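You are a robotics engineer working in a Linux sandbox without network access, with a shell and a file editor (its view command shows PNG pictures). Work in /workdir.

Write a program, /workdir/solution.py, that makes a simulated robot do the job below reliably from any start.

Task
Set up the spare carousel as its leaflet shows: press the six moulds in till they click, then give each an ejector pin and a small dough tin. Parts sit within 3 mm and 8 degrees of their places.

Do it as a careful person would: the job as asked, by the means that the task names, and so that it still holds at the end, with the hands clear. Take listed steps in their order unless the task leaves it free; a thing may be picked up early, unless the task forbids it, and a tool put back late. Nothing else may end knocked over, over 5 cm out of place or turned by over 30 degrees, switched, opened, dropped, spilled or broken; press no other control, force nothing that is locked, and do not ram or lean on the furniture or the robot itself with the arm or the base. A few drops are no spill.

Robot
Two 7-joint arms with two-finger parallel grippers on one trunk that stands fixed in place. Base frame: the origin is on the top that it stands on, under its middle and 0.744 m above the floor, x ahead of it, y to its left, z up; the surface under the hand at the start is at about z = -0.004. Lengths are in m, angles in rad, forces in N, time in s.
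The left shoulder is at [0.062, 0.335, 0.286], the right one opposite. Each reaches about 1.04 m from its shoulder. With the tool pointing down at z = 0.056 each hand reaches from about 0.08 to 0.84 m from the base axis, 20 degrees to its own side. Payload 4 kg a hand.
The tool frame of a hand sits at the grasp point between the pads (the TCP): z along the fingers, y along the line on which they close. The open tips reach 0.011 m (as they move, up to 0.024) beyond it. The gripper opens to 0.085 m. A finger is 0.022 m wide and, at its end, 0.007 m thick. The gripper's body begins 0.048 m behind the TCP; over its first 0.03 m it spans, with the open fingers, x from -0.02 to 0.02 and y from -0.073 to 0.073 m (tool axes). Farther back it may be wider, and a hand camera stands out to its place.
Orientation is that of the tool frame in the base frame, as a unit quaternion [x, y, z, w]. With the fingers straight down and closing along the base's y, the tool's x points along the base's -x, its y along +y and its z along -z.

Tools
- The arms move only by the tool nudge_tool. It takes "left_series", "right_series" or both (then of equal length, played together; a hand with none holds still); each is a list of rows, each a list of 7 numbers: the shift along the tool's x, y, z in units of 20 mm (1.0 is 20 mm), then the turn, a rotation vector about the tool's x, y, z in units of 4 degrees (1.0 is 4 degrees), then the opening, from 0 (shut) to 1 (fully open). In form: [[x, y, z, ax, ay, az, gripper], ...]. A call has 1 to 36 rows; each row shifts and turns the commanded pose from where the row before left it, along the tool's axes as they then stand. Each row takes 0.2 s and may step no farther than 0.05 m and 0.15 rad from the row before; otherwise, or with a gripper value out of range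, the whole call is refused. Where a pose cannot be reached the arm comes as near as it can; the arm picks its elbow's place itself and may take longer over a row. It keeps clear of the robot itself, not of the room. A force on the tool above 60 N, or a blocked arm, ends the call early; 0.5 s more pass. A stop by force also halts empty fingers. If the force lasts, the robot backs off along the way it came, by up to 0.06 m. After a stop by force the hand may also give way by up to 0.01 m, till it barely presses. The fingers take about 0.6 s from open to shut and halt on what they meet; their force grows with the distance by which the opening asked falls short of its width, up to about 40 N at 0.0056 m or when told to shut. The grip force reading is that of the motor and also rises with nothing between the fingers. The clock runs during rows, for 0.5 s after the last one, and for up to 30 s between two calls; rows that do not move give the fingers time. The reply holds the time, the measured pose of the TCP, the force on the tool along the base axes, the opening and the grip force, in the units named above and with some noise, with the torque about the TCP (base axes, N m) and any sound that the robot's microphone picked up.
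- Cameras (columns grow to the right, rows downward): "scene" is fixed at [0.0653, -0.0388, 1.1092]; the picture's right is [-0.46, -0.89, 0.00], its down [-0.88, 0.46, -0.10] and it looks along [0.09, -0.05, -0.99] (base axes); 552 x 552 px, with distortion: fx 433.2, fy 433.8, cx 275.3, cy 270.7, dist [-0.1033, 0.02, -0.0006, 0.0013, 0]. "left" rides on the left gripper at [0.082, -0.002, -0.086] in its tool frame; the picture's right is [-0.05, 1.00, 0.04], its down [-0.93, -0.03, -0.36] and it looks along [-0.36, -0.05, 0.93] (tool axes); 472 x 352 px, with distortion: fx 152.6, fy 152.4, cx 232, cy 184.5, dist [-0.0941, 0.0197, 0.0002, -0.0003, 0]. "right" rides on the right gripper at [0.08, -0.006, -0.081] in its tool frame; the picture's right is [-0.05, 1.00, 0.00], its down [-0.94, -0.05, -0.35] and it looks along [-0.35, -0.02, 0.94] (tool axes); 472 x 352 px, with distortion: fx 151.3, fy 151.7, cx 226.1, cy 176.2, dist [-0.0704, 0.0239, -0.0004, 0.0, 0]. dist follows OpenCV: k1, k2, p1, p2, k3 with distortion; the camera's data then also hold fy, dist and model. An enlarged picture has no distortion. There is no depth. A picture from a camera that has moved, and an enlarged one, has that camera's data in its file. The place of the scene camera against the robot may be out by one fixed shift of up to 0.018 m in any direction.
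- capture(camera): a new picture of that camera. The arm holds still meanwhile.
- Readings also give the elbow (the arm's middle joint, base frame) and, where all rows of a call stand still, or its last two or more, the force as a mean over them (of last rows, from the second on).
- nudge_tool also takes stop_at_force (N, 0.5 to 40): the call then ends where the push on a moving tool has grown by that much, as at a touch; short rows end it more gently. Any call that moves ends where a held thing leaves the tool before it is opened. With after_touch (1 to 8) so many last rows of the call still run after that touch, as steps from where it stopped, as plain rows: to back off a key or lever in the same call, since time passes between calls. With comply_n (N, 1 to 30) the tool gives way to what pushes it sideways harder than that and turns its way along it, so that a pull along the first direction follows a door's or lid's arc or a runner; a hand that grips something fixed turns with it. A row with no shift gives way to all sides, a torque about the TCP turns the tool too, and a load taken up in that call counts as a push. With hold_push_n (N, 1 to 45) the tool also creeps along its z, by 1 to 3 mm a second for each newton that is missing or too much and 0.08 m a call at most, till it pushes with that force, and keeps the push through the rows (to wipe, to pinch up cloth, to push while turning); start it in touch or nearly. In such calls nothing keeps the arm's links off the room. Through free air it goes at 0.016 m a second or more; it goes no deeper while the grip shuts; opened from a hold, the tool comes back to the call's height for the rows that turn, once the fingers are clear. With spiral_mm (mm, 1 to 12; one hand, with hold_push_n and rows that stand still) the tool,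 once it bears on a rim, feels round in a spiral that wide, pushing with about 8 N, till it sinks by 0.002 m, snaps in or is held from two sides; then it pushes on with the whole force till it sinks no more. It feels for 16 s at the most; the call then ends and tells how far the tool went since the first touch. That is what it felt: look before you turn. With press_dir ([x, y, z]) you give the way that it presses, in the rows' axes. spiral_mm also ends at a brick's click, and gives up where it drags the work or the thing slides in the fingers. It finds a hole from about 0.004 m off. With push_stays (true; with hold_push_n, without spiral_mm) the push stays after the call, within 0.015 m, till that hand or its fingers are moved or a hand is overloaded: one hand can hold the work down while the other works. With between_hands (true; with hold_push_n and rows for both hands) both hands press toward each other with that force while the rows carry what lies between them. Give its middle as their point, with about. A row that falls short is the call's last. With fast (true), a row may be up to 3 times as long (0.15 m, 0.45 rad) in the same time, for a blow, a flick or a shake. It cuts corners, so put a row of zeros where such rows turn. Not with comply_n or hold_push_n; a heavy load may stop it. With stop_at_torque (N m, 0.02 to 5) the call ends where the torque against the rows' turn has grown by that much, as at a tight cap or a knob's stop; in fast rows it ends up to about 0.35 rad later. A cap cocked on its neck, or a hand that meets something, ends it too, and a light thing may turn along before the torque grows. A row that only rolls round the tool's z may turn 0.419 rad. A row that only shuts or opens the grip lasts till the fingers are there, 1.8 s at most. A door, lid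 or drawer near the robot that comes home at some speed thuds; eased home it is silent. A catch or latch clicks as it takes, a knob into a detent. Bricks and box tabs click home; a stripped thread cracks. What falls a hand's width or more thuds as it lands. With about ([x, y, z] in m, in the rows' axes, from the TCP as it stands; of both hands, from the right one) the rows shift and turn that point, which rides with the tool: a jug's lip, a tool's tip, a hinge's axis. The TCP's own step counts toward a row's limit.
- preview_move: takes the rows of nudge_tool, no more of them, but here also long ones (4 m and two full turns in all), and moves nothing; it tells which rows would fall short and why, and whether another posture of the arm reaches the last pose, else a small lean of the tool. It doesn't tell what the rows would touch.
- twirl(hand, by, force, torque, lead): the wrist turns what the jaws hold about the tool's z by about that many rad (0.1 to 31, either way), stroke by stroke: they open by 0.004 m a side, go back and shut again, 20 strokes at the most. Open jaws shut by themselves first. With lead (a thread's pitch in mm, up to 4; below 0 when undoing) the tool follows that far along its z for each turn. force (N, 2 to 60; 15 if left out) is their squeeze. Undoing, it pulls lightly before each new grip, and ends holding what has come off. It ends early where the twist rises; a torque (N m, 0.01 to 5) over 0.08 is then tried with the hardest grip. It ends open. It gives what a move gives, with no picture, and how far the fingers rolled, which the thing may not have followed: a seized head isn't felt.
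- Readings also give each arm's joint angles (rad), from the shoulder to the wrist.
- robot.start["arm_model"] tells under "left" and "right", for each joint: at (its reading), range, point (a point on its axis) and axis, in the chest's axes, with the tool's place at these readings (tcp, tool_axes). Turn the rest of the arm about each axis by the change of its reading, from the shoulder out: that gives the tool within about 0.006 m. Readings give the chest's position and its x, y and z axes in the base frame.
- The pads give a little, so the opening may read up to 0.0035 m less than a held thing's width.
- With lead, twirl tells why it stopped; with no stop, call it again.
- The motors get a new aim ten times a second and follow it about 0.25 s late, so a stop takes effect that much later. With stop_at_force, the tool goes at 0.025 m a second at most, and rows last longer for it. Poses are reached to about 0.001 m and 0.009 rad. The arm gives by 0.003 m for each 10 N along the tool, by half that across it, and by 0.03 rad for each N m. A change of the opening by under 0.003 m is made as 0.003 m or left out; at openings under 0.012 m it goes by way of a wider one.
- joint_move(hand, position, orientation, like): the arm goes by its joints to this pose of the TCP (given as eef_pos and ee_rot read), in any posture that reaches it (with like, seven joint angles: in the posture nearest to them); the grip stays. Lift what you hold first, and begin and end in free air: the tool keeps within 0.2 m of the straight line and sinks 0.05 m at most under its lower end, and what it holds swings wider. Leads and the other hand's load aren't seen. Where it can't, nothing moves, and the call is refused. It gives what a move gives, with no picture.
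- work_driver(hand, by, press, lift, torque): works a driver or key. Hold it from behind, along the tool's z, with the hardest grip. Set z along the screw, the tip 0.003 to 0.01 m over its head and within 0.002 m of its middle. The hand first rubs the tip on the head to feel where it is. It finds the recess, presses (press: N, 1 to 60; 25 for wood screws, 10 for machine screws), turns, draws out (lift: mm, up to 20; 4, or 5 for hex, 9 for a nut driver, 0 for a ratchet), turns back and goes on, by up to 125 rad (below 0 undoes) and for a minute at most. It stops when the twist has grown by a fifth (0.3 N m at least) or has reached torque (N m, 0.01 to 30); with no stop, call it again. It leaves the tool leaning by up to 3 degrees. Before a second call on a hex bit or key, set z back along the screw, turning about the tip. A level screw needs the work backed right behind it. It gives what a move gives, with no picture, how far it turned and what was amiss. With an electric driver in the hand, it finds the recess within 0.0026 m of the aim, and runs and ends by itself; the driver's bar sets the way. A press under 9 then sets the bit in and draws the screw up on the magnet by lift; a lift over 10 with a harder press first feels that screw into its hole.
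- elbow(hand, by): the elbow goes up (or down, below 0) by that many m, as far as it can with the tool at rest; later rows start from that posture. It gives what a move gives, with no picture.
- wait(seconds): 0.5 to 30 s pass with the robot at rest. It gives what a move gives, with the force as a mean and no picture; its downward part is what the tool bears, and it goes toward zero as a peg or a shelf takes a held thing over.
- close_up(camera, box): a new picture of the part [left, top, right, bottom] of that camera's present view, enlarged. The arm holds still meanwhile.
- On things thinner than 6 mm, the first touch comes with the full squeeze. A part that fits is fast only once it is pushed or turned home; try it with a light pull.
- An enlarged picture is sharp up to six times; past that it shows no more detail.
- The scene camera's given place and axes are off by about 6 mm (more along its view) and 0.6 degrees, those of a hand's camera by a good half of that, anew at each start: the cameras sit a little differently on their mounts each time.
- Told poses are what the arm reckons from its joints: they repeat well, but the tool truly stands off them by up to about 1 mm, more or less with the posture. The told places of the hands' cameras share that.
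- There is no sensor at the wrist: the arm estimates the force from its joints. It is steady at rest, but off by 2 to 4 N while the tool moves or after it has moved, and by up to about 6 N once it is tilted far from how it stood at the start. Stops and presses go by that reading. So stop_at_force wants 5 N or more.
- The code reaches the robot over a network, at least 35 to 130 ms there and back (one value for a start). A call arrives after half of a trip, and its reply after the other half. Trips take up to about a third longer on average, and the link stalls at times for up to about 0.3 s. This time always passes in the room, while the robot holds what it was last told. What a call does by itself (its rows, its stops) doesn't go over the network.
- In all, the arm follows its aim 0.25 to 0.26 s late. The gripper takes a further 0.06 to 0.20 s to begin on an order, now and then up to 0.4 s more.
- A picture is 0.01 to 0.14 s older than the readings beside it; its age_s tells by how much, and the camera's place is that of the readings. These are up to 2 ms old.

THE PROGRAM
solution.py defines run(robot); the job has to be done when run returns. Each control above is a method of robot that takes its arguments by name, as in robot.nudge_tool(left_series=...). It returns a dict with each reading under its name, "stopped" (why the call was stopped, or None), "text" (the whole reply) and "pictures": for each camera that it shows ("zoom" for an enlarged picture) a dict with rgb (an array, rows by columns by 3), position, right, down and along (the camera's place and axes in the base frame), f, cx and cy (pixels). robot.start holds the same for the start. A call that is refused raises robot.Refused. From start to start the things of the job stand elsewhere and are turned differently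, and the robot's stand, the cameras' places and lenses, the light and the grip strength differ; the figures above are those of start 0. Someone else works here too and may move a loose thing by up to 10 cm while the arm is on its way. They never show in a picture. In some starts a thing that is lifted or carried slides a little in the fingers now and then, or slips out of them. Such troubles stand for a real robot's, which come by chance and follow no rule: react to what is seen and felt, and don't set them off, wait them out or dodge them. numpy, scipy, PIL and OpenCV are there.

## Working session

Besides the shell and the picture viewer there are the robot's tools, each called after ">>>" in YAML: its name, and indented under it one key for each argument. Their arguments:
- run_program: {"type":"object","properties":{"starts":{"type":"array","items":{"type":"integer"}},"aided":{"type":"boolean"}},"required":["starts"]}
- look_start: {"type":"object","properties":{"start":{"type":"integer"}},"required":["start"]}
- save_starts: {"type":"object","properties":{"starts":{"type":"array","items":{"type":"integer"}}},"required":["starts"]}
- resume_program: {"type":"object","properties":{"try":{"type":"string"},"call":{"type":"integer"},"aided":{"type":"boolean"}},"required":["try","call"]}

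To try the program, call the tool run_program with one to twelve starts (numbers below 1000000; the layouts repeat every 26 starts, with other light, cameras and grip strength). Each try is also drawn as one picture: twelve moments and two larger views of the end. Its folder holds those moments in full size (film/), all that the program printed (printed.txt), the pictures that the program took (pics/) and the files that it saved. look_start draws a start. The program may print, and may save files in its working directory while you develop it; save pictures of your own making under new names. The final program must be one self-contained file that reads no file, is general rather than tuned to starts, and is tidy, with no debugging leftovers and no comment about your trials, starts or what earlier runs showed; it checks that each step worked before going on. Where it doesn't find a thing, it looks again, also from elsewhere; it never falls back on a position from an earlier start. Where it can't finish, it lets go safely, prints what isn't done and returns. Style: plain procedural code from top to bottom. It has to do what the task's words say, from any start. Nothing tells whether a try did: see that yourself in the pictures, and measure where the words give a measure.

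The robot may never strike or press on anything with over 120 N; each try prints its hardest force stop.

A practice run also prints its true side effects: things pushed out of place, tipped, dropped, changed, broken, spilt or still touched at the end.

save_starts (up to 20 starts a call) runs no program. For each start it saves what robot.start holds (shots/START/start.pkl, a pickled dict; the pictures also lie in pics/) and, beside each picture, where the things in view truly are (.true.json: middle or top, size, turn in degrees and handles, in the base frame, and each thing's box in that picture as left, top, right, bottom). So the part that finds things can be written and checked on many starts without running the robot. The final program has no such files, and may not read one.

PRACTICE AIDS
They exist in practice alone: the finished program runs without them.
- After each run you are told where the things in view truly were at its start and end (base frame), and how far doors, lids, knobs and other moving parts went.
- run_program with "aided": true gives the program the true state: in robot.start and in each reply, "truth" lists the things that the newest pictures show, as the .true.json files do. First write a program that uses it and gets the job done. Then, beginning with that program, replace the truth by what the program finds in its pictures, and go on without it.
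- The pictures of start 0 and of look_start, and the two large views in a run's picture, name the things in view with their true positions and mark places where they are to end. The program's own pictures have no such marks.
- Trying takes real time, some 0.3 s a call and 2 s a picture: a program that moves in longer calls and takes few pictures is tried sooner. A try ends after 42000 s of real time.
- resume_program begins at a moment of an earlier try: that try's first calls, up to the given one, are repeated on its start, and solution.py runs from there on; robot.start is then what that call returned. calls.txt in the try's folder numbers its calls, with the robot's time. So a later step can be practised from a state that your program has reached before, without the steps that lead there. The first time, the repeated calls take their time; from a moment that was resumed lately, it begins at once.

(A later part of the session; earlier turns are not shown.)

```bash
cd /workdir && cat dev/p2_vision.py
```

```text
# ---------------------------------------------------------------- pictures

def as_picture(data, hand=None):
    """A picture with its camera, in the form that the functions below use."""
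    axes = np.column_stack([data["right"], data["down"], data["along"]])
    axes = Rotation.from_matrix(axes).as_matrix()
    place = np.array(data["position"], float)
    return SimpleNamespace(
        rgb=np.ascontiguousarray(data["rgb"], np.uint8), hand=hand, edges={}, cast=np.ones(3),
        told=(place, axes), place=place, axes=axes,
        focal=np.array([data["f"], data.get("fy", data["f"])], float),
        middle=np.array([data["cx"], data["cy"]], float),
        dist=np.array(data.get("dist", np.zeros(5)), float))


def correct(pic, error):
    """Apply a mounting error (shift and rotation vector, camera axes) to a picture's camera."""
    place, axes = pic.told
    pic.place = place + axes @ error[:3]
    pic.axes = axes @ Rotation.from_rotvec(error[3:]).as_matrix()
    return pic


def project(pic, points):
    """Pixels of points in the base frame; far outside the picture for what is behind it."""
    local = (points - pic.place) @ pic.axes
    flat = local[..., :2] / np.maximum(local[..., 2:], 1e-3)
    square = np.minimum((flat ** 2).sum(-1, keepdims=True), 16.0)
    pixels = pic.middle + pic.focal * flat * (1 + pic.dist[0] * square + pic.dist[1] * square ** 2)
    return np.where(square < 9.0, pixels, -1e3)


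def rays(pic, pixels):
    """Unit directions of pixels in the base frame."""
    flat = ((np.asarray(pixels, float) - pic.middle) / pic.focal).reshape(-1, 1, 2)
    flat = cv2.undistortPointsIter(flat, np.eye(3), pic.dist, None, None,
                                   (cv2.TERM_CRITERIA_COUNT, 30, 0))[:, 0]
    return unit(np.column_stack([flat, np.ones(len(flat))]) @ pic.axes.T)


def on_level(pic, pixels, height):
    """Where the rays of pixels meet a level plane."""
    directions = rays(pic, pixels)
    return pic.place + directions * (height - pic.place[2]) / np.minimum(directions[:, 2:], -0.1)


def sample(image, pixels):
    """Interpolated values of an image at an array (rows, columns, 2) of pixels; 0 outside."""
    return cv2.remap(image, pixels.astype(np.float32), None, cv2.INTER_LINEAR)


def in_view(pic, points, margin=0):
    pixels = project(pic, points)
    size = np.array(pic.rgb.shape[1::-1]) - 1
    return ((pixels >= margin) & (pixels <= size - margin)).all(-1)


def level_grid(centre, half, step):
    """A square of points on the level plane through centre."""
    offsets = np.arange(-half, half + step / 2, step)
    x, y = np.meshgrid(offsets, offsets)
    return np.asarray(centre) + np.stack([x, y, 0 * x], -1)


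def edge_field(rgb, floor=1.0):
    """Edge directions as doubled angles, of length near 1 on any crisp edge, faint or strong."""
    smooth = cv2.GaussianBlur(rgb.astype(np.float32), (0, 0), 0.9)
    gx = cv2.Sobel(smooth, -1, 1, 0, scale=0.125)
    gy = cv2.Sobel(smooth, -1, 0, 1, scale=0.125)
    power = (gx * gx + gy * gy).mean(-1) + 1e-6
    softness = np.sqrt(cv2.morphologyEx(power, cv2.MORPH_OPEN, np.ones((7, 7))) / power)
    weight = np.minimum(1.5 * (1 - softness), 1) ** 2
    weight /= cv2.dilate(power, np.ones((3, 3))) + floor + 2 * np.quantile(power, 0.3)
    return np.stack([(gx * gx - gy * gy).mean(-1), (2 * gx * gy).mean(-1)], -1) * weight[..., None]


def edges_of(pic, blur):
    if blur not in pic.edges:
        pic.edges[blur] = cv2.GaussianBlur(edges_of(pic, 0), (0, 0), blur) if blur else edge_field(pic.rgb)
    return pic.edges[blur]


# ---------------------------------------------------------------- round things in pictures

@lru_cache(maxsize=None)
def visible_edges(kind, degrees, distance):
    """Edge points of a round thing, with their tangents and weights, seen from its +x side, so far off its axis."""
    profile = np.array(PROFILES[kind], float)
    solid = np.zeros((500, 1400), np.uint8)
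    cv2.fillPoly(solid, [np.round(profile * [10, -10] + [0, 50]).astype(np.int32)], 1)
    solid = cv2.erode(solid, np.ones((3, 3), np.uint8))
    eye = distance * np.array([np.sin(np.radians(degrees)), 0, np.cos(np.radians(degrees))])
    points, tangents = [], []
    for (radius, height), (next_radius, next_height) in zip(profile, np.roll(profile, -1, 0)):
        if not 0 < radius < 125:
            continue
        angles = np.linspace(0, 2 * np.pi, 16 + 2 * int(radius), endpoint=False)
        points += [[radius * np.cos(a), radius * np.sin(a), height] for a in angles]
        tangents += [[-np.sin(a), np.cos(a), 0] for a in angles]
        slope = (radius - next_radius) / max(height - next_height, 1)
        grazing = (radius + slope * (eye[2] - height)) / max(eye[0], 1)
        if next_height < height - 3 and abs(grazing) < 0.67:
            for h, side in product(np.arange(next_height + 1, height - 0.5, 1.5 * distance / eye[0]), (-1, 1)):
                outward = np.array([grazing, side * np.sqrt(1 - grazing ** 2)])
                points.append([*outward * (radius + slope * (h - height)), h])
                tangents.append([*outward * slope, 1])
    points, tangents = np.array(points), np.array(tangents)
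    sight = points[:, None] + unit(eye - points)[:, None] * np.arange(0.5, 60, 0.5)[:, None]
    cells = np.stack([10 * np.hypot(sight[..., 0], sight[..., 1]), 50 - 10 * sight[..., 2]], -1)
    seen = ~sample(solid, np.round(cells)).any(1)
    points, tangents = points[seen], tangents[seen]
    flat = distance * unit(points - eye)
    weights = 1 / (1 - np.linalg.norm(flat[:, None] - flat, axis=-1) / 2).clip(0).sum(1)
    return points / 1000, tangents, weights / weights.mean()


def outline(pic, kind, scale, tops, axes, view):
    """For each of some poses of a round thing: the pixels of its edges and the edge field expected there."""
    tops, axes = np.broadcast_arrays(np.atleast_2d(tops), np.atleast_2d(axes))
    points, tangents, weights = (values[::3 if len(tops) > 500 else 1] for values in visible_edges(kind, *view))
    across = unit(np.cross(axes, pic.place - tops + 1e-7))
    frames = np.stack([np.cross(across, axes), across, axes], 1)
    points = tops[:, None] + scale * points @ frames
    pixels = project(pic, points)
    x, y = np.moveaxis(unit(project(pic, points + 1e-4 * tangents @ frames) - pixels), -1, 0)
    return pixels, np.stack([y * y - x * x, -2 * x * y], -1) * weights[:, None]


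def match(pic, kind, scale, tops, axes, view, blur=0):
    """The share of a round thing's edges that the picture shows, for each of some poses."""
    pixels, expected = outline(pic, kind, scale, tops, axes, view)
    return (sample(edges_of(pic, blur), pixels) * expected).sum(-1).mean(1)


def view_of(pic, top, axis):
    """Angle off a thing's axis (degrees) and distance (mm) of the camera, coarsely."""
    sight = pic.place - top
    degrees = np.degrees(np.arccos(np.clip(unit(sight) @ axis, -1, 1)))
    return 3 * round(degrees / 3), 30 * max(3, round(np.linalg.norm(sight) / 0.03))


def joint_match(pics, kind, scale, tops, axes, blur=0):
    """The mean match in several pictures, for poses that are near to one another."""
    top, axis = np.reshape(tops, (-1, 3)).mean(0), unit(np.reshape(axes, (-1, 3)).mean(0))
    return np.mean([match(pic, kind, scale, tops, axes, view_of(pic, top, axis), blur) for pic in pics], 0)


def climb(score, start, steps, rounds):
    """Pattern search for the highest score; score takes rows of parameters."""
    best, steps = np.array(start, float), np.array(steps, float)
    moves = np.array(list(product(*[(0, -1, 1) if step else (0,) for step in steps])))
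    moves = moves[np.abs(moves).sum(1) <= 3]
    for _ in range(60):
        values = score(best + moves * steps)
        best = best + moves[values.argmax()] * steps
        if values.argmax() == 0:
            steps, rounds = steps / 2, rounds - 1
            if rounds == 0:
                break
    return best, values.max()


def fit_upright(pic, kind, scale, guess, reach):
    """The middle of the top of an upright round thing at the height of guess, and its match."""
    def score(rows):
        nearer = rows[:, 3:].clip(-0.025, 0.025)
        return match(pic, kind, scale, rows[:, :3] + nearer * (pic.place - rows[:, :3]), UP, view)

    pixel = max((guess - pic.place) @ pic.axes[:, 2], 0.05) / pic.focal[0]
    step = max(1.5 * pixel, 0.0008, reach / 30)
    tops = level_grid(guess, reach, step).reshape(-1, 3)
    rough = match(pic, kind, scale, tops, UP, view_of(pic, guess, UP), round(0.5 * step / pixel))
    found = []
    for _ in range(4):
        start = tops[rough.argmax()]
        rough[np.linalg.norm(tops - start, axis=1) < 1.5 * step] = -1
        view = view_of(pic, start, UP)
        found.append(climb(score, [*start, 0], [step / 2, step / 2, 0, 0.008], 4))
    best, share = max(found, key=lambda item: item[1])
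    return best[:3], share


def fit_depth(pic, kind, scale, top):
    """The top of an upright thing, moved along the line of sight to where its size fits best."""
    tops = top + np.linspace(-0.008, 0.008, 33)[:, None] * (top - pic.place) / (top - pic.place)[2]
    return tops[joint_match([pic], kind, scale, tops, UP).argmax()]


def fit_pose(pics, kind, scale, tops, axes, starts=6):
    """Top, axis and match of a round thing that is near one of these poses.

    One picture says little about distance and tilt, so these are then kept near those of the middle pose.
    """
    def poses(rows):
        return top + rows[..., :3] @ shifts, unit(axis + rows[..., 3:] @ tilts)

    def score(tops, axes, blur):
        strayed = 10 * np.abs((tops - middle) @ unit(sight)) + 0.2 * np.linalg.norm(axes - middle_axis, axis=-1)
        return joint_match(pics, kind, scale, tops, axes, blur) - strayed * (len(pics) == 1) / (1 + blur)

    tops, axes = np.broadcast_arrays(np.atleast_2d(tops), np.atleast_2d(axes))
    middle, middle_axis = tops.mean(0), unit(axes.mean(0))
    sight, found = middle - pics[0].place, []
    for index in np.argsort(-score(tops, axes, 2))[:3 * starts:3]:
        top, axis = tops[index], axes[index]
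        for blur, step in ((2, 2.0), (0, 1.0)):
            across = unit(np.cross(axis, sight + 1e-7))
            shifts = np.array([across * np.linalg.norm(sight), np.cross(across, sight), 4 * sight]) / pics[0].focal[0]
            tilts = 0.02 * np.array([across, np.cross(across, axis)])
            best, value = climb(lambda rows: score(*poses(rows), blur), np.zeros(5), [step] * 5, 2 if blur else 3)
            top, axis = poses(best)
        found.append((value, top, axis, joint_match(pics, kind, scale, top, axis)[0]))
    return max(found, key=lambda item: item[0])[1:]


def fit_held(pic, kind, scale, top, axis, tool_axes):
    """Top, axis and match of a part that may have slid between the pads, though hardly straight along the sight."""
    slides = np.array(list(product(range(-9, 10), repeat=3))) * [0.001, 0.05, 0.001]
    found, axis, share = fit_pose([pic], kind, scale, top + slides * [1, 0, 1] @ tool_axes.T,
                                  Rotation.from_rotvec(slides * [0, 1, 0] @ tool_axes.T).apply(axis))
    sight = unit(top - pic.place)
    along, across = (found - top) @ sight, np.linalg.norm(np.cross(found - top, sight))
    return found + (np.clip(along, -1.2 * across, 1.2 * across) - along) * sight, axis, share


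def top_view(pic, grid):
    """A picture redrawn on a level grid, as if its camera had looked straight down."""
    step, middle = grid[0, 1, 0] - grid[0, 0, 0], grid.mean((0, 1))
    shrink = step * pic.focal[0] / np.linalg.norm(middle - pic.place)
    rgb = cv2.GaussianBlur(pic.rgb, (0, 0), 0.35 * shrink) if shrink > 1.5 else pic.rgb
    rgb = cv2.remap(rgb, project(pic, grid).astype(np.float32), None, cv2.INTER_CUBIC,
                    borderMode=cv2.BORDER_REPLICATE)
    return SimpleNamespace(
        rgb=rgb, edges={0: edge_field(rgb, 0.5) * in_view(pic, grid, 1)[..., None]},
        place=pic.place, axes=np.diag([1.0, 1.0, -1.0]), focal=np.full(2, (pic.place[2] - middle[2]) / step),
        middle=(pic.place - grid[0, 0])[:2] / step, dist=np.zeros(5))


def ring_map(pic, grid, radii):
    """For each point of a level grid: how complete the circles of these radii around it are."""
    step = grid[0, 1, 0] - grid[0, 0, 0]
    field = edges_of(top_view(pic, grid), 0)
    size = int(max(radii) / step) + 2
    y, x = np.mgrid[-size:size + 1, -size:size + 1]
    ring = sum(np.maximum(0, 1 - abs(np.hypot(x, y) - radius / step)) for radius in radii)
    kernel = ring / ring.sum() * np.exp(2j * np.arctan2(y, x))
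    return cv2.filter2D(field[..., 0], -1, kernel.real) + cv2.filter2D(field[..., 1], -1, kernel.imag)


def colour_cast(pic):
    """The tint of a wide picture, most of which is taken up by the grey bench."""
    lit = pic.rgb[(pic.rgb.min(-1) > 40) & (pic.rgb.max(-1) < 250)]
    return np.median(np.vstack([np.ones(3), lit / lit.mean(-1, keepdims=True)]), 0)


def patch_look(pic, centre, half):
    """The colour of a level square, and how much pattern it has beyond smooth shading."""
    face = np.float32(sample(pic.rgb, project(pic, level_grid(centre, half, half / 7))))
    shading = np.polynomial.polynomial.polyvander2d(*np.indices(face.shape[:2]).reshape(2, -1), [2, 2])
    grey = face.mean(-1).ravel()
    pattern = grey - shading @ np.linalg.lstsq(shading, grey, rcond=None)[0]
    return np.median(face, (0, 1)) / pic.cast, pattern.std() / max(np.median(grey), 1)


def is_grey(colours):
    return colours.min(-1) > 0.65 * colours.max(-1)


def right_colour(pic, kind, top, slack=1.0):
    """Dough is yellow; moulds and pins are grey, and the head of a pin is plain and bright."""
    colour, pattern = patch_look(pic, top, 0.24 * WIDTH[kind])
    red, green, blue = colour
    if kind == "tin":
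        return blue < 0.36 * (red + green) and 0.5 * red < green < 1.2 * red
    ground = np.median(sample(pic.rgb, project(pic, around(top, 0.016)[None])))
    return is_grey(colour) and (kind == "mould" or pattern < 0.04 * slack and slack * colour.mean() > 0.9 * ground)


def convincing(pics, part, scale):
    """Whether a fallen part's match rests on edges of all directions, and on something of its colour."""
    core = part.top - np.linspace(0.2, 0.8, 7)[:, None] * part.axis * HEIGHT[part.kind] * scale
    grey = np.mean([is_grey(sample(pic.rgb, project(pic, core[None])) / pic.cast) for pic in pics])
    worst = []
    for pic in pics:
        pixels, expected = outline(pic, part.kind, scale, part.top, part.axis, view_of(pic, part.top, part.axis))
        kept = unit(expected[0]) @ level(np.arange(12) * np.pi / 6)[:, :2].T < 0.5
        shown = (sample(edges_of(pic, 0), pixels) * expected).sum(-1)
        worst.append(np.min(shown @ kept / (np.linalg.norm(expected, axis=-1) @ kept + 1e-9)))
    enough = part.share > (0.24 if part.kind == "pin" else 0.33)
    dough = part.axis[2] < 0.8 or any(right_colour(pic, "tin", part.top) for pic in pics)
    return enough and np.mean(worst) > 0.19 and (dough if part.kind == "tin" else grey > 0.35)


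def upright_parts(pic, kind, scale, height):
    """All upright parts of a kind, with their tops at this height, that a picture shows."""
    size = np.array(pic.rgb.shape[1::-1])
    middle, *corners = on_level(pic, size * np.array([(0.5, 0.5), (0, 0), (0, 1), (1, 0), (1, 1)]), height)
    grid = level_grid(middle, min(np.abs(corners - middle).max(), 0.3), 0.0012)
    rings = ring_map(pic, grid, scale * np.array(RIM_RADII[kind]))
    guesses = grid[(rings == cv2.dilate(rings, np.ones((15, 15)))) & (rings > 0.3)]
    fits = [fit_upright(pic, kind, scale, guess, 0.003) for guess in guesses
            if in_view(pic, around(guess, WIDTH[kind] / 2)).all() and right_colour(pic, kind, guess)]
    return [SimpleNamespace(kind=kind, top=top, axis=UP, share=share) for top, share in fits if share > 0.38]


def rough_poses(pic, kind, scale, centre):
    """Tops and axes at which a part roughly matches, turned in any way and with its middle within 5 cm of a place."""
    rises = np.linspace(-0.995, 0.995, 200)
    axes = level(2.4 * np.arange(200)) * np.sqrt(1 - rises[:, None] ** 2) + rises[:, None] * UP
    stride = 0.00125 * pic.focal[0] / ((centre - pic.place) @ pic.axes[:, 2])
    middle, size = project(pic, centre), int(600 * np.hypot(WIDTH[kind], HEIGHT[kind]))
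    grid = middle + stride * level_grid([0, 0, 0], 44 + size, 1)[..., :2]
    field, maps = sample(edges_of(pic, 1), grid), []
    for axis in axes:
        top = centre + axis * HEIGHT[kind] * scale / 2
        pixels, expected = outline(pic, kind, scale, top, axis, (view_of(pic, top, axis)[0], 300))
        columns, rows = (np.round((pixels[0] - middle) / stride).astype(int).clip(-size, size) + size).T
        template = np.zeros((2 * size + 1, 2 * size + 1, 2), np.float32)
        np.add.at(template, (rows, columns), expected[0] / (len(rows) + 15))
        maps.append(cv2.matchTemplate(field, template, cv2.TM_CCORR))
    for some_maps, some_axes in zip(np.split(np.array(maps), [40, 160]), np.split(axes, [40, 160])):
        shares = some_maps.max(0)
        peaks = (shares == cv2.dilate(shares, np.ones((11, 11)))) & (shares > 0.1)
        for pixel, axis in zip(grid[size:-size, size:-size][peaks], some_axes[some_maps.argmax(0)[peaks]]):
            yield on_level(pic, pixel, centre[2])[0] + axis * HEIGHT[kind] * scale / 2, axis


def hide_edges(pic, parts, scale):
    """Take the edges of known parts out of a picture's edge field."""
    mask = np.ones(pic.rgb.shape[:2], np.float32)
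    for part in parts:
        pixels, _ = outline(pic, part.kind, scale, part.top, part.axis, view_of(pic, part.top, part.axis))
        for pixel in np.round(pixels[0]).astype(int).tolist():
            cv2.circle(mask, pixel, round(0.0025 * pic.focal[0] / np.linalg.norm(part.top - pic.place)), 0, -1)
    pic.edges = {0: edges_of(pic, 0) * mask[..., None]}


def tumbled_parts(pics, kind, scale, centres, bench):
    """Parts in any pose near some places, as several pictures show them; the likeliest first."""
    guesses, tried, found = [], [], []
    for pic, centre in product(pics, centres):
        for top, axis in rough_poses(pic, kind, scale, centre):
            tops = top + np.arange(-24, 21, 2)[:, None] * 0.001 * unit(top - pic.place)
            shares = joint_match(pics, kind, scale, tops, axis, 1)
            shares *= tops[:, 2] > bench + rest_height(kind, slant_of(axis)) * scale - 0.006
            guesses.append((shares.max(), tops[shares.argmax()], axis))
    for _, top, axis in sorted(guesses, key=lambda guess: -guess[0]):
        if len(tried) < 20 and not any(apart(top, other) < 0.006 and axis @ way > 0.8 for other, way in tried):
            tried.append((top, axis))
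            top, axis, share = fit_pose(pics, kind, scale, top, axis)
            if kind == "pin" and share > 0.2 and abs(axis[2] - np.cos(RESTS[kind][0])) > 0.05 and abs(axis[2]) < 0.75:
                lying = unit(axis * [1, 1, 0]) * np.sin(RESTS[kind][0]) + np.cos(RESTS[kind][0]) * UP
                tops = top + 0.0015 * np.array(list(product(range(-3, 4), range(-3, 4), range(-4, 5))))
                top, axis, share = max((top, axis, share), fit_pose(pics, kind, scale, tops, lying),
                                       key=lambda pose: pose[2])
            found.append(SimpleNamespace(kind=kind, top=top, axis=axis, share=share))
    return sorted(found, key=lambda part: -part.share)


# ---------------------------------------------------------------- the carousel in pictures

def find_disc(pics):
    """The rough middle of the orange disc, where these pictures agree on it, and their agreement."""
    grid = level_grid([0.3, 0, DISC_TOP], 1.2, 0.005)
    orange, seen = np.zeros(grid.shape[:2]), np.full(grid.shape[:2], 0.5)
    for pic in pics:
        hue, saturation, value = cv2.split(cv2.cvtColor(pic.rgb, cv2.COLOR_RGB2HSV))
        pixels = project(pic, grid)
        orange += sample(np.float32((hue > 4) & (hue < 32) & (saturation > 110) & (value > 70)), pixels)
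        seen += sample(np.float32(value > 55), pixels)
    radius = np.hypot(*np.mgrid[-33:34, -33:34]) * 0.005 / DISC_RADIUS
    inside, outside = radius < 0.95, (radius > 1.1) & (radius < 1.35)
    score = cv2.filter2D(orange / seen, -1, inside / inside.sum() - outside / outside.sum())
    return grid[np.unravel_index(score.argmax(), score.shape)], score.max()


def seat_places(middle, turn, scale):
    """The six seats of a disc (or of discs at rows of places)."""
    return middle[..., None, :] + SEAT_CIRCLE * scale * level(turn + np.arange(6) * np.pi / 3)


def sight_seats(pic, middle, reach):
    """The pixels of the empty seats in a picture of the whole disc."""
    grid = level_grid(middle, DISC_RADIUS + reach, 0.0012)
    rings = np.max([ring_map(pic, grid, [radius]) for radius in (0.0175, 0.019, 0.0205, 0.022)], 0)
    rings = cv2.dilate(rings, np.ones((5, 5)))
    middles = level_grid(middle, reach, 0.002).reshape(-1, 3)
    best = (-1, None, None)
    for turn, scale in product(np.radians(np.arange(0, 60, 2)), np.arange(0.88, 1.17, 0.02)):
        seats = seat_places(middles, turn, scale)
        score = sample(rings, (seats - grid[0, 0])[..., :2] / 0.0012).mean(1)
        best = max(best, (score.max(), seats[score.argmax()], scale), key=lambda item: item[0])
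    _, seats, scale = best
    for reach in (0.005, 0.001):
        fits = [fit_upright(pic, "seat", scale, seat, reach) for seat in seats]
        seats = np.array([top for top, _ in fits])
        good = np.array([share > 0.35 for _, share in fits])
        sides = np.linalg.norm(seats - np.roll(seats, 1, 0), axis=1)[good & np.roll(good, 1)]
        scale = sides.mean() / SEAT_CIRCLE if len(sides) else scale
    return project(pic, seats[good])


def adjust_camera(sightings, height, height_doubt):
    """The camera's mounting error and the disc that best explain the seats seen from several sides.

    Gives the error and the middle, turn and scale of the disc.
    """
    def misses(x):
        seats = seat_places(x[6:9], x[9], x[10])
        points = np.vstack([on_level(correct(pic, x[:6]), pixels, x[8]) for pic, pixels in sightings])
        return (points - seats[apart(points[:, None], seats).argmin(1)])[:, :2].ravel()

    def residuals(x):
        return np.r_[misses(x) / 0.0005, x[:3] / 0.008, x[3:6] / 0.01, (x[8] - height) / height_doubt]

    first = on_level(*max(sightings, key=lambda item: len(item[1])), height)[:, :2]
    middle = np.linalg.lstsq(np.c_[2 * first, np.ones(len(first))], (first ** 2).sum(1), rcond=None)[0][:2]
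    spoke = first[0] - middle
    start = np.r_[np.zeros(6), middle, height, np.arctan2(spoke[1], spoke[0]), np.linalg.norm(spoke) / SEAT_CIRCLE]
    x = least_squares(residuals, start, loss="soft_l1", f_scale=2.0, x_scale=0.01).x
    return x[:6], x[6:9], x[9], x[10]


# ---------------------------------------------------------------- the bench in pictures

def find_wall(pics, centre):
    """The wall as a huge column, from the two long edges of the bench around a point on it."""
    grid = level_grid(centre, 0.64, 0.004)
    field = np.mean([edges_of(top_view(pic, grid), 0) for pic in pics], 0)
    angles, offsets = np.radians(np.arange(-25, 25, 0.25)), np.arange(-0.6, 1.0, 0.004)
    lines = np.array([np.histogram(grid @ level(angle), offsets, weights=field @ level(2 * angle)[:2])[0]
                      for angle in angles])
    front = lines * (offsets[1:] < 0)
    back = lines * (abs(offsets[:-1] - offsets[front.argmax(1), None] - BENCH_DEPTH) < 0.03)
    best = (front.max(1) + back.max(1)).argmax()
    return (*(offsets[back[best].argmax()] - 0.015 + 50) * level(angles[best])[:2], 50, 2.0)


def raised_points(pics, bench):
    """Points above the bench on which three pictures agree that were taken at one height."""
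    def mean(image):
        return cv2.blur(image, (7, 7))

    def deviation(image):
        return np.sqrt(np.maximum(mean(image * image) - mean(image) ** 2, 0) + 1.0)

    eye, step = pics[0].place, 0.0025
    grid = level_grid([*eye[:2], bench], 0.6, step)
    flats = [sample(np.float32(pic.rgb.mean(-1)), project(pic, grid)) for pic in pics]
    zooms = 1 + np.arange(-0.15, 1.3, 0.014) * np.linspace(1, 1.9, 104)
    scores = np.ones((len(zooms), *grid.shape[:2]), np.float32)
    first, first_mean, first_deviation = flats[0], mean(flats[0]), deviation(flats[0])
    for (index, zoom), (pic, flat) in product(enumerate(zooms), zip(pics[1:], flats[1:])):
        moved = cv2.warpAffine(flat, np.c_[np.eye(2), (pic.place - eye)[:2] * (zoom - 1) / step], flat.shape)
        likeness = (mean(first * moved) - first_mean * mean(moved)) / (first_deviation * deviation(moved))
        scores[index] = np.minimum(scores[index], likeness)
    best, peak = scores.argmax(0), scores.max(0)
    scores[abs(zooms[:, None, None] - zooms[best]) < 0.13] = -1
    inside = np.all([in_view(pic, grid, 12) for pic in pics], 0)
    sure = inside & (peak > 0.88) & (1 - scores.max(0) > 2.5 * (1 - peak) + 0.03) & (first_deviation > 3)
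    points = eye + (grid[sure] - eye) / zooms[best[sure], None]
    return points[points[:, 2] > bench + 0.016]


def cloud_columns(clouds):
    """Thin columns up to those points of some clouds that are dense, or that a second cloud confirms."""
    cell, low, shape = 0.01, np.array([-0.3, -1.5, -0.05]), (150, 300, 45)
    bounds = np.c_[low, low + cell * np.array(shape)]
    nearby = np.array([uniform_filter(np.float32(np.histogramdd(cloud, shape, bounds)[0]), 3) * 27 for cloud in clouds])
    real = ((nearby > 7.5).sum(0) >= 2) | (nearby.sum(0) > 150)
    points = np.vstack(clouds)
    points = points[((points > bounds[:, 0]) & (points < bounds[:, 1])).all(1)]
    cells = ((points - low) / cell).astype(int)
    points, cells = points[real[tuple(cells.T)]], cells[real[tuple(cells.T)]]
    keys = cells[:, 0] * shape[1] + cells[:, 1]
    order = np.argsort(keys)
    groups = np.split(points[order], np.flatnonzero(np.diff(keys[order])) + 1)
    return np.reshape([(*group[:, :2].mean(0), 0.003, np.quantile(group[:, 2], 0.8))
                       for group in groups if len(group) >= 6], (-1, 4))
```

```bash
cd /workdir && cat dev/p5_survey.py dev/p6_plan.py
```

```text
# ---------------------------------------------------------------- getting to know the bench

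def raise_hands(job):
    """Bring both hands above all that stands on the bench, and in from the wall."""
    for hand in SIDE:
        place, _ = tool_pose(job.now, hand)
        place[2] = SURVEY_HEIGHT
        slide(job, hand, place)
        slide(job, hand, place - max(apart(place, SHOULDER[hand]) - 0.42, 0) * level(bearing_of(hand, place)))


def stations(job, bearings):
    """Places high over the work from which to look: hand, bearing from its shoulder, and place."""
    for hand, degrees in product(("left", "right"), bearings):
        bearing = SIDE[hand] * np.radians(degrees)
        place = SHOULDER[hand] * [1, 1, 0] + 0.38 * level(bearing) + SURVEY_HEIGHT * UP
        if apart(place, job.middle) < 0.66:
            yield hand, bearing, place


def tiles(job, hand, bearing, place):
    """Two enlarged pictures of the bench under a station."""
    under = np.r_[place[:2], job.middle[2]]
    return [look(job, hand, around(under + out * level(bearing), 0.19)) for out in (-0.13, 0.2)]


def survey(job):
    """Pictures of the whole work place: sets of three for depth, and enlarged ones for the parts."""
    triples, enlarged = [], []
    for hand, bearing, place in stations(job, (60, 30, 0, -30, -60, -90, -120)):
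        park(job, other_hand(hand))
        heading = bearing + SIDE[hand] * np.pi / 2
        if travel(job, hand, place + 0.045 * level(bearing), pointing(heading)):
            enlarged += tiles(job, hand, bearing, place)
            outer = capture(job, hand)
            slide(job, hand, place)
            middle = capture(job, hand)
            slide(job, hand, place - 0.045 * level(heading))
            triples.append([middle, outer, capture(job, hand)])
    return triples, enlarged


def map_clutter(job, triples):
    """Columns for all that stands on the bench, and for the wall behind it."""
    columns = cloud_columns([raised_points(triple, bench_height(job)) for triple in triples])
    from_robot = apart(columns[:, None], np.array(TRUNK_COLUMNS)).min(1)
    wall = find_wall([triple[0] for triple in triples], [0.3, job.middle[1], bench_height(job)])
    job.clutter = np.vstack([columns[from_robot > 0.09], wall])


def clear_clutter(job, top, radius):
    """Drop the columns that only stand for a thing that is known by itself."""
    job.clutter = job.clutter[(apart(job.clutter, top) > radius + 0.022) | (job.clutter[:, 3] > top[2] + 0.03)]


def feel_disc(job, hand):
    """The height of the disc, by a light touch between its seats; None if that fails."""
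    between = (job.seats + np.roll(job.seats, 1, 0)) / 2
    spot = min(job.middle + 0.65 * (between - job.middle), key=lambda spot: abs(apart(spot, SHOULDER[hand]) - 0.4))
    axes = pointing(bearing_of(hand, spot) - 1.7)
    place = spot + tip_reach(0) * UP
    set_jaws(job, hand, 0)
    if not travel(job, hand, place + 0.04 * UP, axes):
        return None
    slide(job, hand, place + 0.018 * UP, axes, 0.005, stop_at_force=6)
    above = lower(job, hand, place - 0.02 * UP, axes, 5, 0.001) - 0.02
    rise(job, hand, 0.08)
    return spot[2] + above if abs(above) < 0.018 else None


def calibrate(job, hand):
    """Find how a hand's camera is mounted from views of the empty seats; the first hand also measures the disc."""
    sightings = []
    for height, turn, aside in ((0.22, 1.7, 0), (SURVEY_HEIGHT, 0.7, 0.12), (0.22, 0, 0),
                                (SURVEY_HEIGHT, -0.7, -0.12), (0.22, -1.7, 0)):
        picture = view_from_above(job, hand, job.middle, 0.135, height, turn, aside)
        pixels = sight_seats(picture, job.middle, 0.035) if picture else []
        if len(pixels) >= 3:
            sightings.append((picture, pixels))
    if len(sightings) < 3:
        return False
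    if job.camera_error:
        job.camera_error[hand] = adjust_camera(sightings, job.middle[2], 0.0001)[0]
        return True
    _, job.middle, turn, job.scale = adjust_camera(sightings, job.middle[2], 0.01)
    job.seats = seat_places(job.middle, turn, job.scale)
    clear_clutter(job, job.middle, DISC_RADIUS * job.scale)
    height = feel_disc(job, hand)
    if height is None:
        return False
    job.camera_error[hand], job.middle, turn, job.scale = adjust_camera(sightings, height, 0.0001)
    job.seats = seat_places(job.middle, turn, job.scale)
    return True


def is_buried(job, part):
    """Whether something else stands where a part seems to be."""
    middle, columns = middle_of(part), np.vstack([job.clutter, TRUNK_COLUMNS])
    gaps = apart(columns, middle) - columns[:, 2]
    return np.sum((gaps < 0.009) & (columns[:, 3] > middle[2] + 0.045)) > 1 or gaps.min() < -0.004


def remember(job, part):
    """Enter a part in the list of loose parts, unless it is only a detail of another one; True if it is entered."""
    near = [other for other in job.loose
            if apart(middle_of(other), middle_of(part)) < 0.4 * (WIDTH[other.kind] + WIDTH[part.kind])]
    outdone = [other for other in near if other.kind not in (part.kind, "pin")
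               and (part.kind == "pin" or other.share > part.share)]
    if outdone or sum(apart(place, part.top) < 0.006 for place in job.missed) > 1:
        return False
    job.loose = [other for other in job.loose if not any(other is old for old in near)] + [part]
    clear_clutter(job, part.top, WIDTH[part.kind] * job.scale / 2)
    return True


def behind_carousel(job, picture, point):
    """Whether the line of sight to a point passes through the carousel or the parts on it."""
    pixel = project(picture, point)
    return any(apart(on_level(picture, pixel, job.middle[2] + above)[0], job.middle) < share * DISC_RADIUS * job.scale
               for above, share in ((0, 1.0), (SEATED_TOP["mould"] * any(job.filled), 0.95)))


def notice(job, picture):
    """Remember the parts that a picture shows standing on the bench or the tray."""
    for kind in KINDS[min(job.filled):]:
        height = bench_height(job) + (HEIGHT[kind] + TRAY_TOP * (kind == "tin")) * job.scale
        for part in sorted(upright_parts(picture, kind, job.scale, height), key=lambda part: part.share):
            if not behind_carousel(job, picture, part.top) and not is_buried(job, part):
                remember(job, part)


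def shows_part(job, picture, kind, top, reach):
    """The upright part that a picture shows near a place; None if there is none."""
    top, share = fit_upright(picture, kind, job.scale, top, reach)
    if share > (0.3 if kind == "pin" else 0.4) and right_colour(picture, kind, top, 1.8):
        return SimpleNamespace(kind=kind, top=top, axis=UP, share=share)
    return None


def is_seated(job, picture, kind, seat):
    """Whether a picture shows a part straight and at its depth in its place."""
    top = seated_top(job, kind, seat)
    part = shows_part(job, picture, kind, top, 0.005)
    return part is not None and apart(part.top, top) < (0.0035 if kind == "pin" else 0.0022)


def settle(job, part):
    """Bring a part's pose into line with what it rests on; False if it is unlikely to rest at that height."""
    if part.axis[2] > 0.995:
        part.axis = UP
    lowest = part.top[2] - rest_height(part.kind, slant_of(part.axis)) * job.scale
    on_disc = apart(middle_of(part), job.middle) < DISC_RADIUS * job.scale and lowest > job.middle[2] - 0.015
    above = lowest - (job.middle[2] if on_disc else bench_height(job))
    if -0.007 < above < 0.004:
        part.top = part.top - above * UP
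    if on_disc:
        return above < 0.035
    return -0.007 < above < (0.035 if part.share > 0.4 else 0.014)


def is_sure(part):
    return part.share > 0.45 or part.axis[2] < 1


def newcomers(job, kind, near, known):
    """The loose parts around a place that stand where none of the known parts did."""
    return [part for part in job.loose if part.kind == kind and is_sure(part) and apart(part.top, near) < 0.2
            and not any(apart(part.top, other.top) < 0.015 for other in known)]


def is_covered(job, kind, pics, part):
    """Whether something seems to lie on a seat that waits for its next part, or on what is in that seat."""
    waiting = any(apart(job.seats[seat], part.top) < 0.01 for seat in waiting_seats(job, kind))
    return waiting and np.median([fit_upright(pic, part.kind, job.scale, part.top, 0.002)[1] for pic in pics]) < 0.42


def find_fallen(job, kind, pics, near):
    """Remember the part, turned in any way, that some pictures of a place show besides all that is known."""
    views = [top_view(pic, level_grid(near, 0.24, 0.0009)) for pic in pics]
    fixed = [SimpleNamespace(kind=name, top=seated_top(job, name, seat), axis=UP)
             for seat in range(6) for name in KINDS[:job.filled[seat]] or ["seat"]]
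    fixed = [part for part in fixed if not is_covered(job, kind, pics, part)]
    sure = [part for part in job.loose if is_sure(part)]
    for view in views:
        hide_edges(view, sure + fixed + [SimpleNamespace(kind="disc", top=job.middle, axis=UP)], job.scale)
    centres = level_grid(near + 0.015 * UP, 0.1, 0.1).reshape(-1, 3)
    over_disc = centres[apart(centres, job.middle) < DISC_RADIUS + 0.06] + DISC_TOP * UP
    for part in tumbled_parts(views, kind, job.scale, [*centres, *over_disc], near[2]):
        clear = all(apart(middle_of(other), middle_of(part)) > 0.02 for other in sure if other.kind == kind)
        on_tip = kind == "pin" and part.axis[2] > 0.8 and apart(job.seats, part.top).min() > 0.03
        if not clear or on_tip or is_buried(job, part) and (kind == "pin" or part.share < 0.45):
            continue
        if convincing(pics, part, job.scale) and settle(job, part) and remember(job, part):
            break


def search(job, kind, near, known):
    """Look at a place from three sides for a part that has been moved, or has fallen in any way."""
    hand = min(job.camera_error, key=lambda hand: abs(apart(near, SHOULDER[hand]) - 0.42) + 0.1 * (hand in job.parked))
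    near = np.r_[near[:2], bench_height(job)]
    pics = list(filter(None, (view_from_above(job, hand, near, 0.15, 0.24, turn) for turn in (-1.6, 0, 1.6))))
    for picture in pics:
        notice(job, picture)
    seated = [seat for seat in waiting_seats(job, kind) if sum(is_seated(job, pic, kind, seat) for pic in pics) > 1]
    for seat in seated:
        secure(job, kind, seat)
    if len(pics) > 1 and not seated and not newcomers(job, kind, near, known):
        find_fallen(job, kind, pics, near)


def bare_spots(job, pictures):
    """The places where the moulds stand, and others among the moulds and pins where a picture shows only the bench."""
    tops = np.reshape([part.top for part in job.loose if part.kind != "tin"], (-1, 3))
    plain = [spot for spot in level_grid([*job.middle[:2], bench_height(job)], 0.66, 0.03).reshape(-1, 3)
             if spot[0] > 0.08 and (apart(tops, spot) < 0.15).any()
             and any(in_view(pic, around(spot, 0.05)).all() and patch_look(pic, spot, 0.035)[1] < 0.04 for pic in pictures)]
    stands = [[*part.top[:2], bench_height(job)] for part in job.loose if part.kind == "mould" and is_sure(part)]
    return np.reshape(plain + stands, (-1, 3))


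def explore(job):
    """Find the carousel, the things around it and the loose parts; False if the carousel isn't found."""
    job.middle, _ = find_disc([as_picture(picture) for picture in job.robot.start["pictures"].values()])
    raise_hands(job)
    triples, enlarged = survey(job)
    map_clutter(job, triples)
    for hand in sorted(SIDE, key=lambda hand: apart(job.middle, SHOULDER[hand])):
        if apart(job.middle, SHOULDER[hand]) < 0.78 and not calibrate(job, hand):
            calibrate(job, hand)
    for picture in enlarged:
        notice(job, calibrated(job, picture))
    job.bare = bare_spots(job, enlarged)
    return bool(job.camera_error)


# ---------------------------------------------------------------- choosing grips

def grip_on(job, kind, by_foot=False):
    width, depth, bite, squeeze = GRIPS[kind][by_foot]
    return SimpleNamespace(width=width * job.scale, depth=depth, bite=bite, squeeze=squeeze)


def grip_place(job, part, grip, axes):
    """Where the tool stands when it pinches a part; a low part is taken nearer to the fingers' lower corners."""
    pinch = part.top - grip.depth * part.axis
    room = rest_height(part.kind, slant_of(part.axis)) * job.scale - grip.depth * part.axis[2] - TIP_ROOM
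    corner = finger_corner(axes, grip.bite)
    back = np.clip(1 + room / np.minimum(corner[..., 2:], -1e-3), 0, 1)
    return pinch - back * corner - (tip_reach(grip.width) - grip.bite) * axes[..., 2]


def finger_corner(axes, reach):
    """The way to the fingers' lower corners from a point on the tool's axis, so far behind their tips."""
    return reach * axes[..., 2] - 0.011 * np.clip(10 * axes[..., 2:, 0], -1, 1) * axes[..., 0]


def hover_place(place, axes):
    """Where the tool stands to get a good view of a place at which it works."""
    return place - LIFT * axes[..., 2] - 0.012 * axes[..., 0] + 0.04 * axes[..., 2:, 0] ** 4 * UP


def pose_costs(hand, places, axes, opening, columns):
    """How tight and awkward it is to work at each of some poses; infinite where it can't be done."""
    joints, above, hover = (posture(hand, points, axes)
                            for points in (places, places + LIFT * UP, hover_place(places, axes)))
    usable = within_limits(np.array([joints, above, hover])).all(0) & (axes[:, 2, 2] < -0.3)
    usable &= np.ptp([joints[:, 4], above[:, 4], hover[:, 4]], axis=0) < 0.8
    costs = np.full(len(places), np.inf)
    if usable.any():
        joints = joints[usable]
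        tight = np.maximum(*(crowding(hand, rows, hand_spheres(opening), columns) for rows in (joints, hover[usable])))
        awkward = 0.02 * joints[:, 6] ** 2 + 0.1 * joints[:, 4] ** 2 + 4 * (joints[:, 3] - 2.42).clip(0)
        risky = (tight ** 2).sum(1) + 30 * (tight[:, FINGER_SPHERES:].max(1) - 0.6).clip(0)
        costs[usable] = np.where(collides(tight), np.inf, risky + awkward + 30 * (tight.max(1) - 1).clip(0))
    return costs


def failure_costs(job, hand, places, axes):
    """A cost for each of some poses that grows with every time that such a pose has failed."""
    return 2.0 * sum((apart(places, place) < 0.02) & (np.abs(axes - turned).max((1, 2)) < 0.35)
                     for failed_hand, place, turned in job.failed if failed_hand == hand) ** 2


def room_around(points, columns):
    return (apart(points[:, None], columns) - columns[:, 2]).min(1)


def is_fallen(job, part):
    return part.axis[2] < 0.97 or part.top[2] > job.middle[2] and apart(job.seats, part.top).min() > 0.004


def best_heading(job, hand, part, grip, lean):
    """Cost and tool axes of the roomiest way to hold a part where it is, with this lean against its axis."""
    tilt = Rotation.from_euler("ZY", [np.arctan2(part.axis[1], part.axis[0]), slant_of(part.axis)])
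    axes = tilt.as_matrix() @ pointing(np.radians(np.arange(0, 360, 3 if is_fallen(job, part) else 10)), lean)
    places = grip_place(job, part, grip, axes)
    columns = obstacles(job, hand, posture(other_hand(hand), *parking_pose(job, other_hand(hand))), part.top)
    costs = pose_costs(hand, places, axes, grip.width + JAW_ROOM, columns) + 3 * abs(axes[:, 2, 1])
    costs += failure_costs(job, hand, places, axes)
    return costs.min() + 0.2 * (hand in job.parked), axes[costs.argmin()]


def plan_seating(job, kind, parts):
    """The part, seat, hand and tool axes to go on with, so that the other parts find seats too; or None."""
    seats = waiting_seats(job, kind) if parts else []
    seated = [SimpleNamespace(kind=kind, top=seated_top(job, kind, seat), axis=UP) for seat in seats]
    costs, plans = np.full((len(parts), len(seats)), 100.0), {}
    grip = grip_on(job, kind)
    for lean, hand in product(LEANS, job.camera_error):
        takes, puts = ([best_heading(job, hand, part, grip, lean) for part in group] for group in (parts, seated))
        for row, column in np.ndindex(costs.shape):
            cost = takes[row][0] + puts[column][0] + 2 * lean ** 2 + 0.5 * abs(lean)
            if cost < costs[row, column] and parts[row].axis[2] >= -0.3:
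                costs[row, column] = cost
                plans[row, column] = SimpleNamespace(hand=hand, part=parts[row], seat=seats[column], risk=takes[row][0],
                                                     grip=grip, take_axes=takes[row][1], put_axes=puts[column][1])
    costs += np.reshape([4 * max(0.55 - part.share, 0) for part in parts], (-1, 1))
    pairs = [pair for pair in zip(*linear_sum_assignment(costs)) if pair in plans]
    return plans[min(pairs, key=lambda pair: costs[pair])] if pairs else None


def rest_costs(kind, slants):
    """How bad it is to set a part down at these slants: it should stay so, and be as upright as can be."""
    return 20 * (np.abs(slants[:, None] - RESTS[kind]) + 0.4 * RESTS[kind]).min(1)


def plan_turning(job, kind, parts):
    """The part, hand, grip and tool axes with which to lay a part down elsewhere, better turned; or None."""
    least, plan = 100, None
    for part, hand, lean in product(parts, job.camera_error, np.radians(np.arange(-180, 180, 10))):
        upturned = bool(part.axis[2] < -0.3)
        for by_foot in {upturned, upturned or kind == "pin" and bool(part.axis[2] < 0.7)}:
            grip = grip_on(job, kind, by_foot)
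            risk, axes = best_heading(job, hand, part, grip, lean)
            cost = risk + rest_costs(kind, np.arccos(np.cos(BENCH_LEANS[1:-1] - lean))).min()
            if cost < least and (not by_foot or np.cos(lean) < 0.2):
                least = cost
                plan = SimpleNamespace(hand=hand, part=part, seat=None, risk=risk, grip=grip, take_axes=axes)
    return plan


def plan_dragging(job, kind, parts):
    """The part, hand and tool pose with which to draw a part that no grip reaches into the open; or None."""
    headings, leans = np.array(list(product(np.radians(np.arange(0, 360, 10)), (0.3, 0.6, 0.9)))).T
    axes, ways, plans = pointing(headings, leans), -level(headings), []
    for part, hand in product(parts, job.camera_error):
        *middle, radius, top = part_column(job, part)
        columns = obstacles(job, hand, posture(other_hand(hand), *parking_pose(job, other_hand(hand))), part.top)
        places = [*middle, top] + 0.2 * WIDTH[kind] * ways - finger_corner(axes, tip_reach(0))
        costs = 12 + failure_costs(job, hand, places, axes)
        for way in (0, DRAG / 2, DRAG):
            room = room_around([*middle, top] + way * ways, columns[columns[:, 3] > top - HEIGHT[kind] / 2])
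            costs += pose_costs(hand, places + way * ways, axes, 0, columns) + 100 * (radius + 0.02 - room).clip(0)
        if part.share > 0.42 and (kind == "mould" or part.axis[2] < 0.5) and costs.min() < np.inf:
            plans.append(SimpleNamespace(hand=hand, part=part, seat=None, risk=costs.min(), grip=None,
                                         place=places[costs.argmin()], take_axes=axes[costs.argmin()]))
    return min(plans, key=lambda plan: plan.risk, default=None)


def choose(job, kind):
    """What to do next with a part of this kind, or None. Fallen parts come first, unless they are hard to get at."""
    fallen = [part for part in job.loose if part.kind == kind and is_fallen(job, part)]
    standing = [part for part in job.loose if part.kind == kind and not is_fallen(job, part)]
    plans = []
    for parts, planner in product((fallen, standing), (plan_seating, plan_turning, plan_dragging)):
        plans += filter(None, [planner(job, kind, parts)])
        if plans and plans[-1].risk < 8:
            break
    plan = min(plans, key=lambda plan: plan.risk, default=None)
    if plan and plan.grip:
        plan.place = grip_place(job, plan.part, plan.grip, plan.take_axes)
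    return plan


def resting_pose(job):
    """The tool's pose that lays the held part on a bare spot, with room to topple and to be taken again; or None."""
    held, columns = job.held, obstacles(job, job.held.hand, job.now[other_hand(job.held.hand) + "_joint angles"])
    axes = pointing(*np.array(list(product(np.arange(12) * np.pi / 6, BENCH_LEANS))).T)
    slanted = axes @ held.axis
    unrest = rest_costs(held.kind, slant_of(slanted))
    tops = slanted * [1, 1, 0] * HEIGHT[held.kind] / 2 + np.outer(rest_height(held.kind, slant_of(slanted)), UP)
    again = pointing(np.arctan2(-slanted[:, 1], -slanted[:, 0]), LEAN_AGAIN[held.kind])
    raised, opening, poses = columns[columns[:, 3] > bench_height(job)], WIDTH[held.kind] * job.scale + JAW_ROOM, []
    for spot in job.bare[room_around(job.bare, raised) > 0.03]:
        places = spot + tops * job.scale - axes @ held.top
        costs = unrest + pose_costs(held.hand, places + 0.004 * UP, axes, opening, columns)
        costs += pose_costs(held.hand, spot + 0.03 * UP + 0 * tops, again, opening, columns).clip(0, 12)
        costs += failure_costs(job, held.hand, places, axes)
        for landing in (spot[None], spot - 0.06 * slanted):
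            costs += 100 * (0.06 - room_around(landing, raised)).clip(0)
        poses += [pose for pose in zip(costs, places, axes) if pose[0] < np.inf]
    return min(poses, key=lambda pose: pose[0])[1:] if poses else None
```

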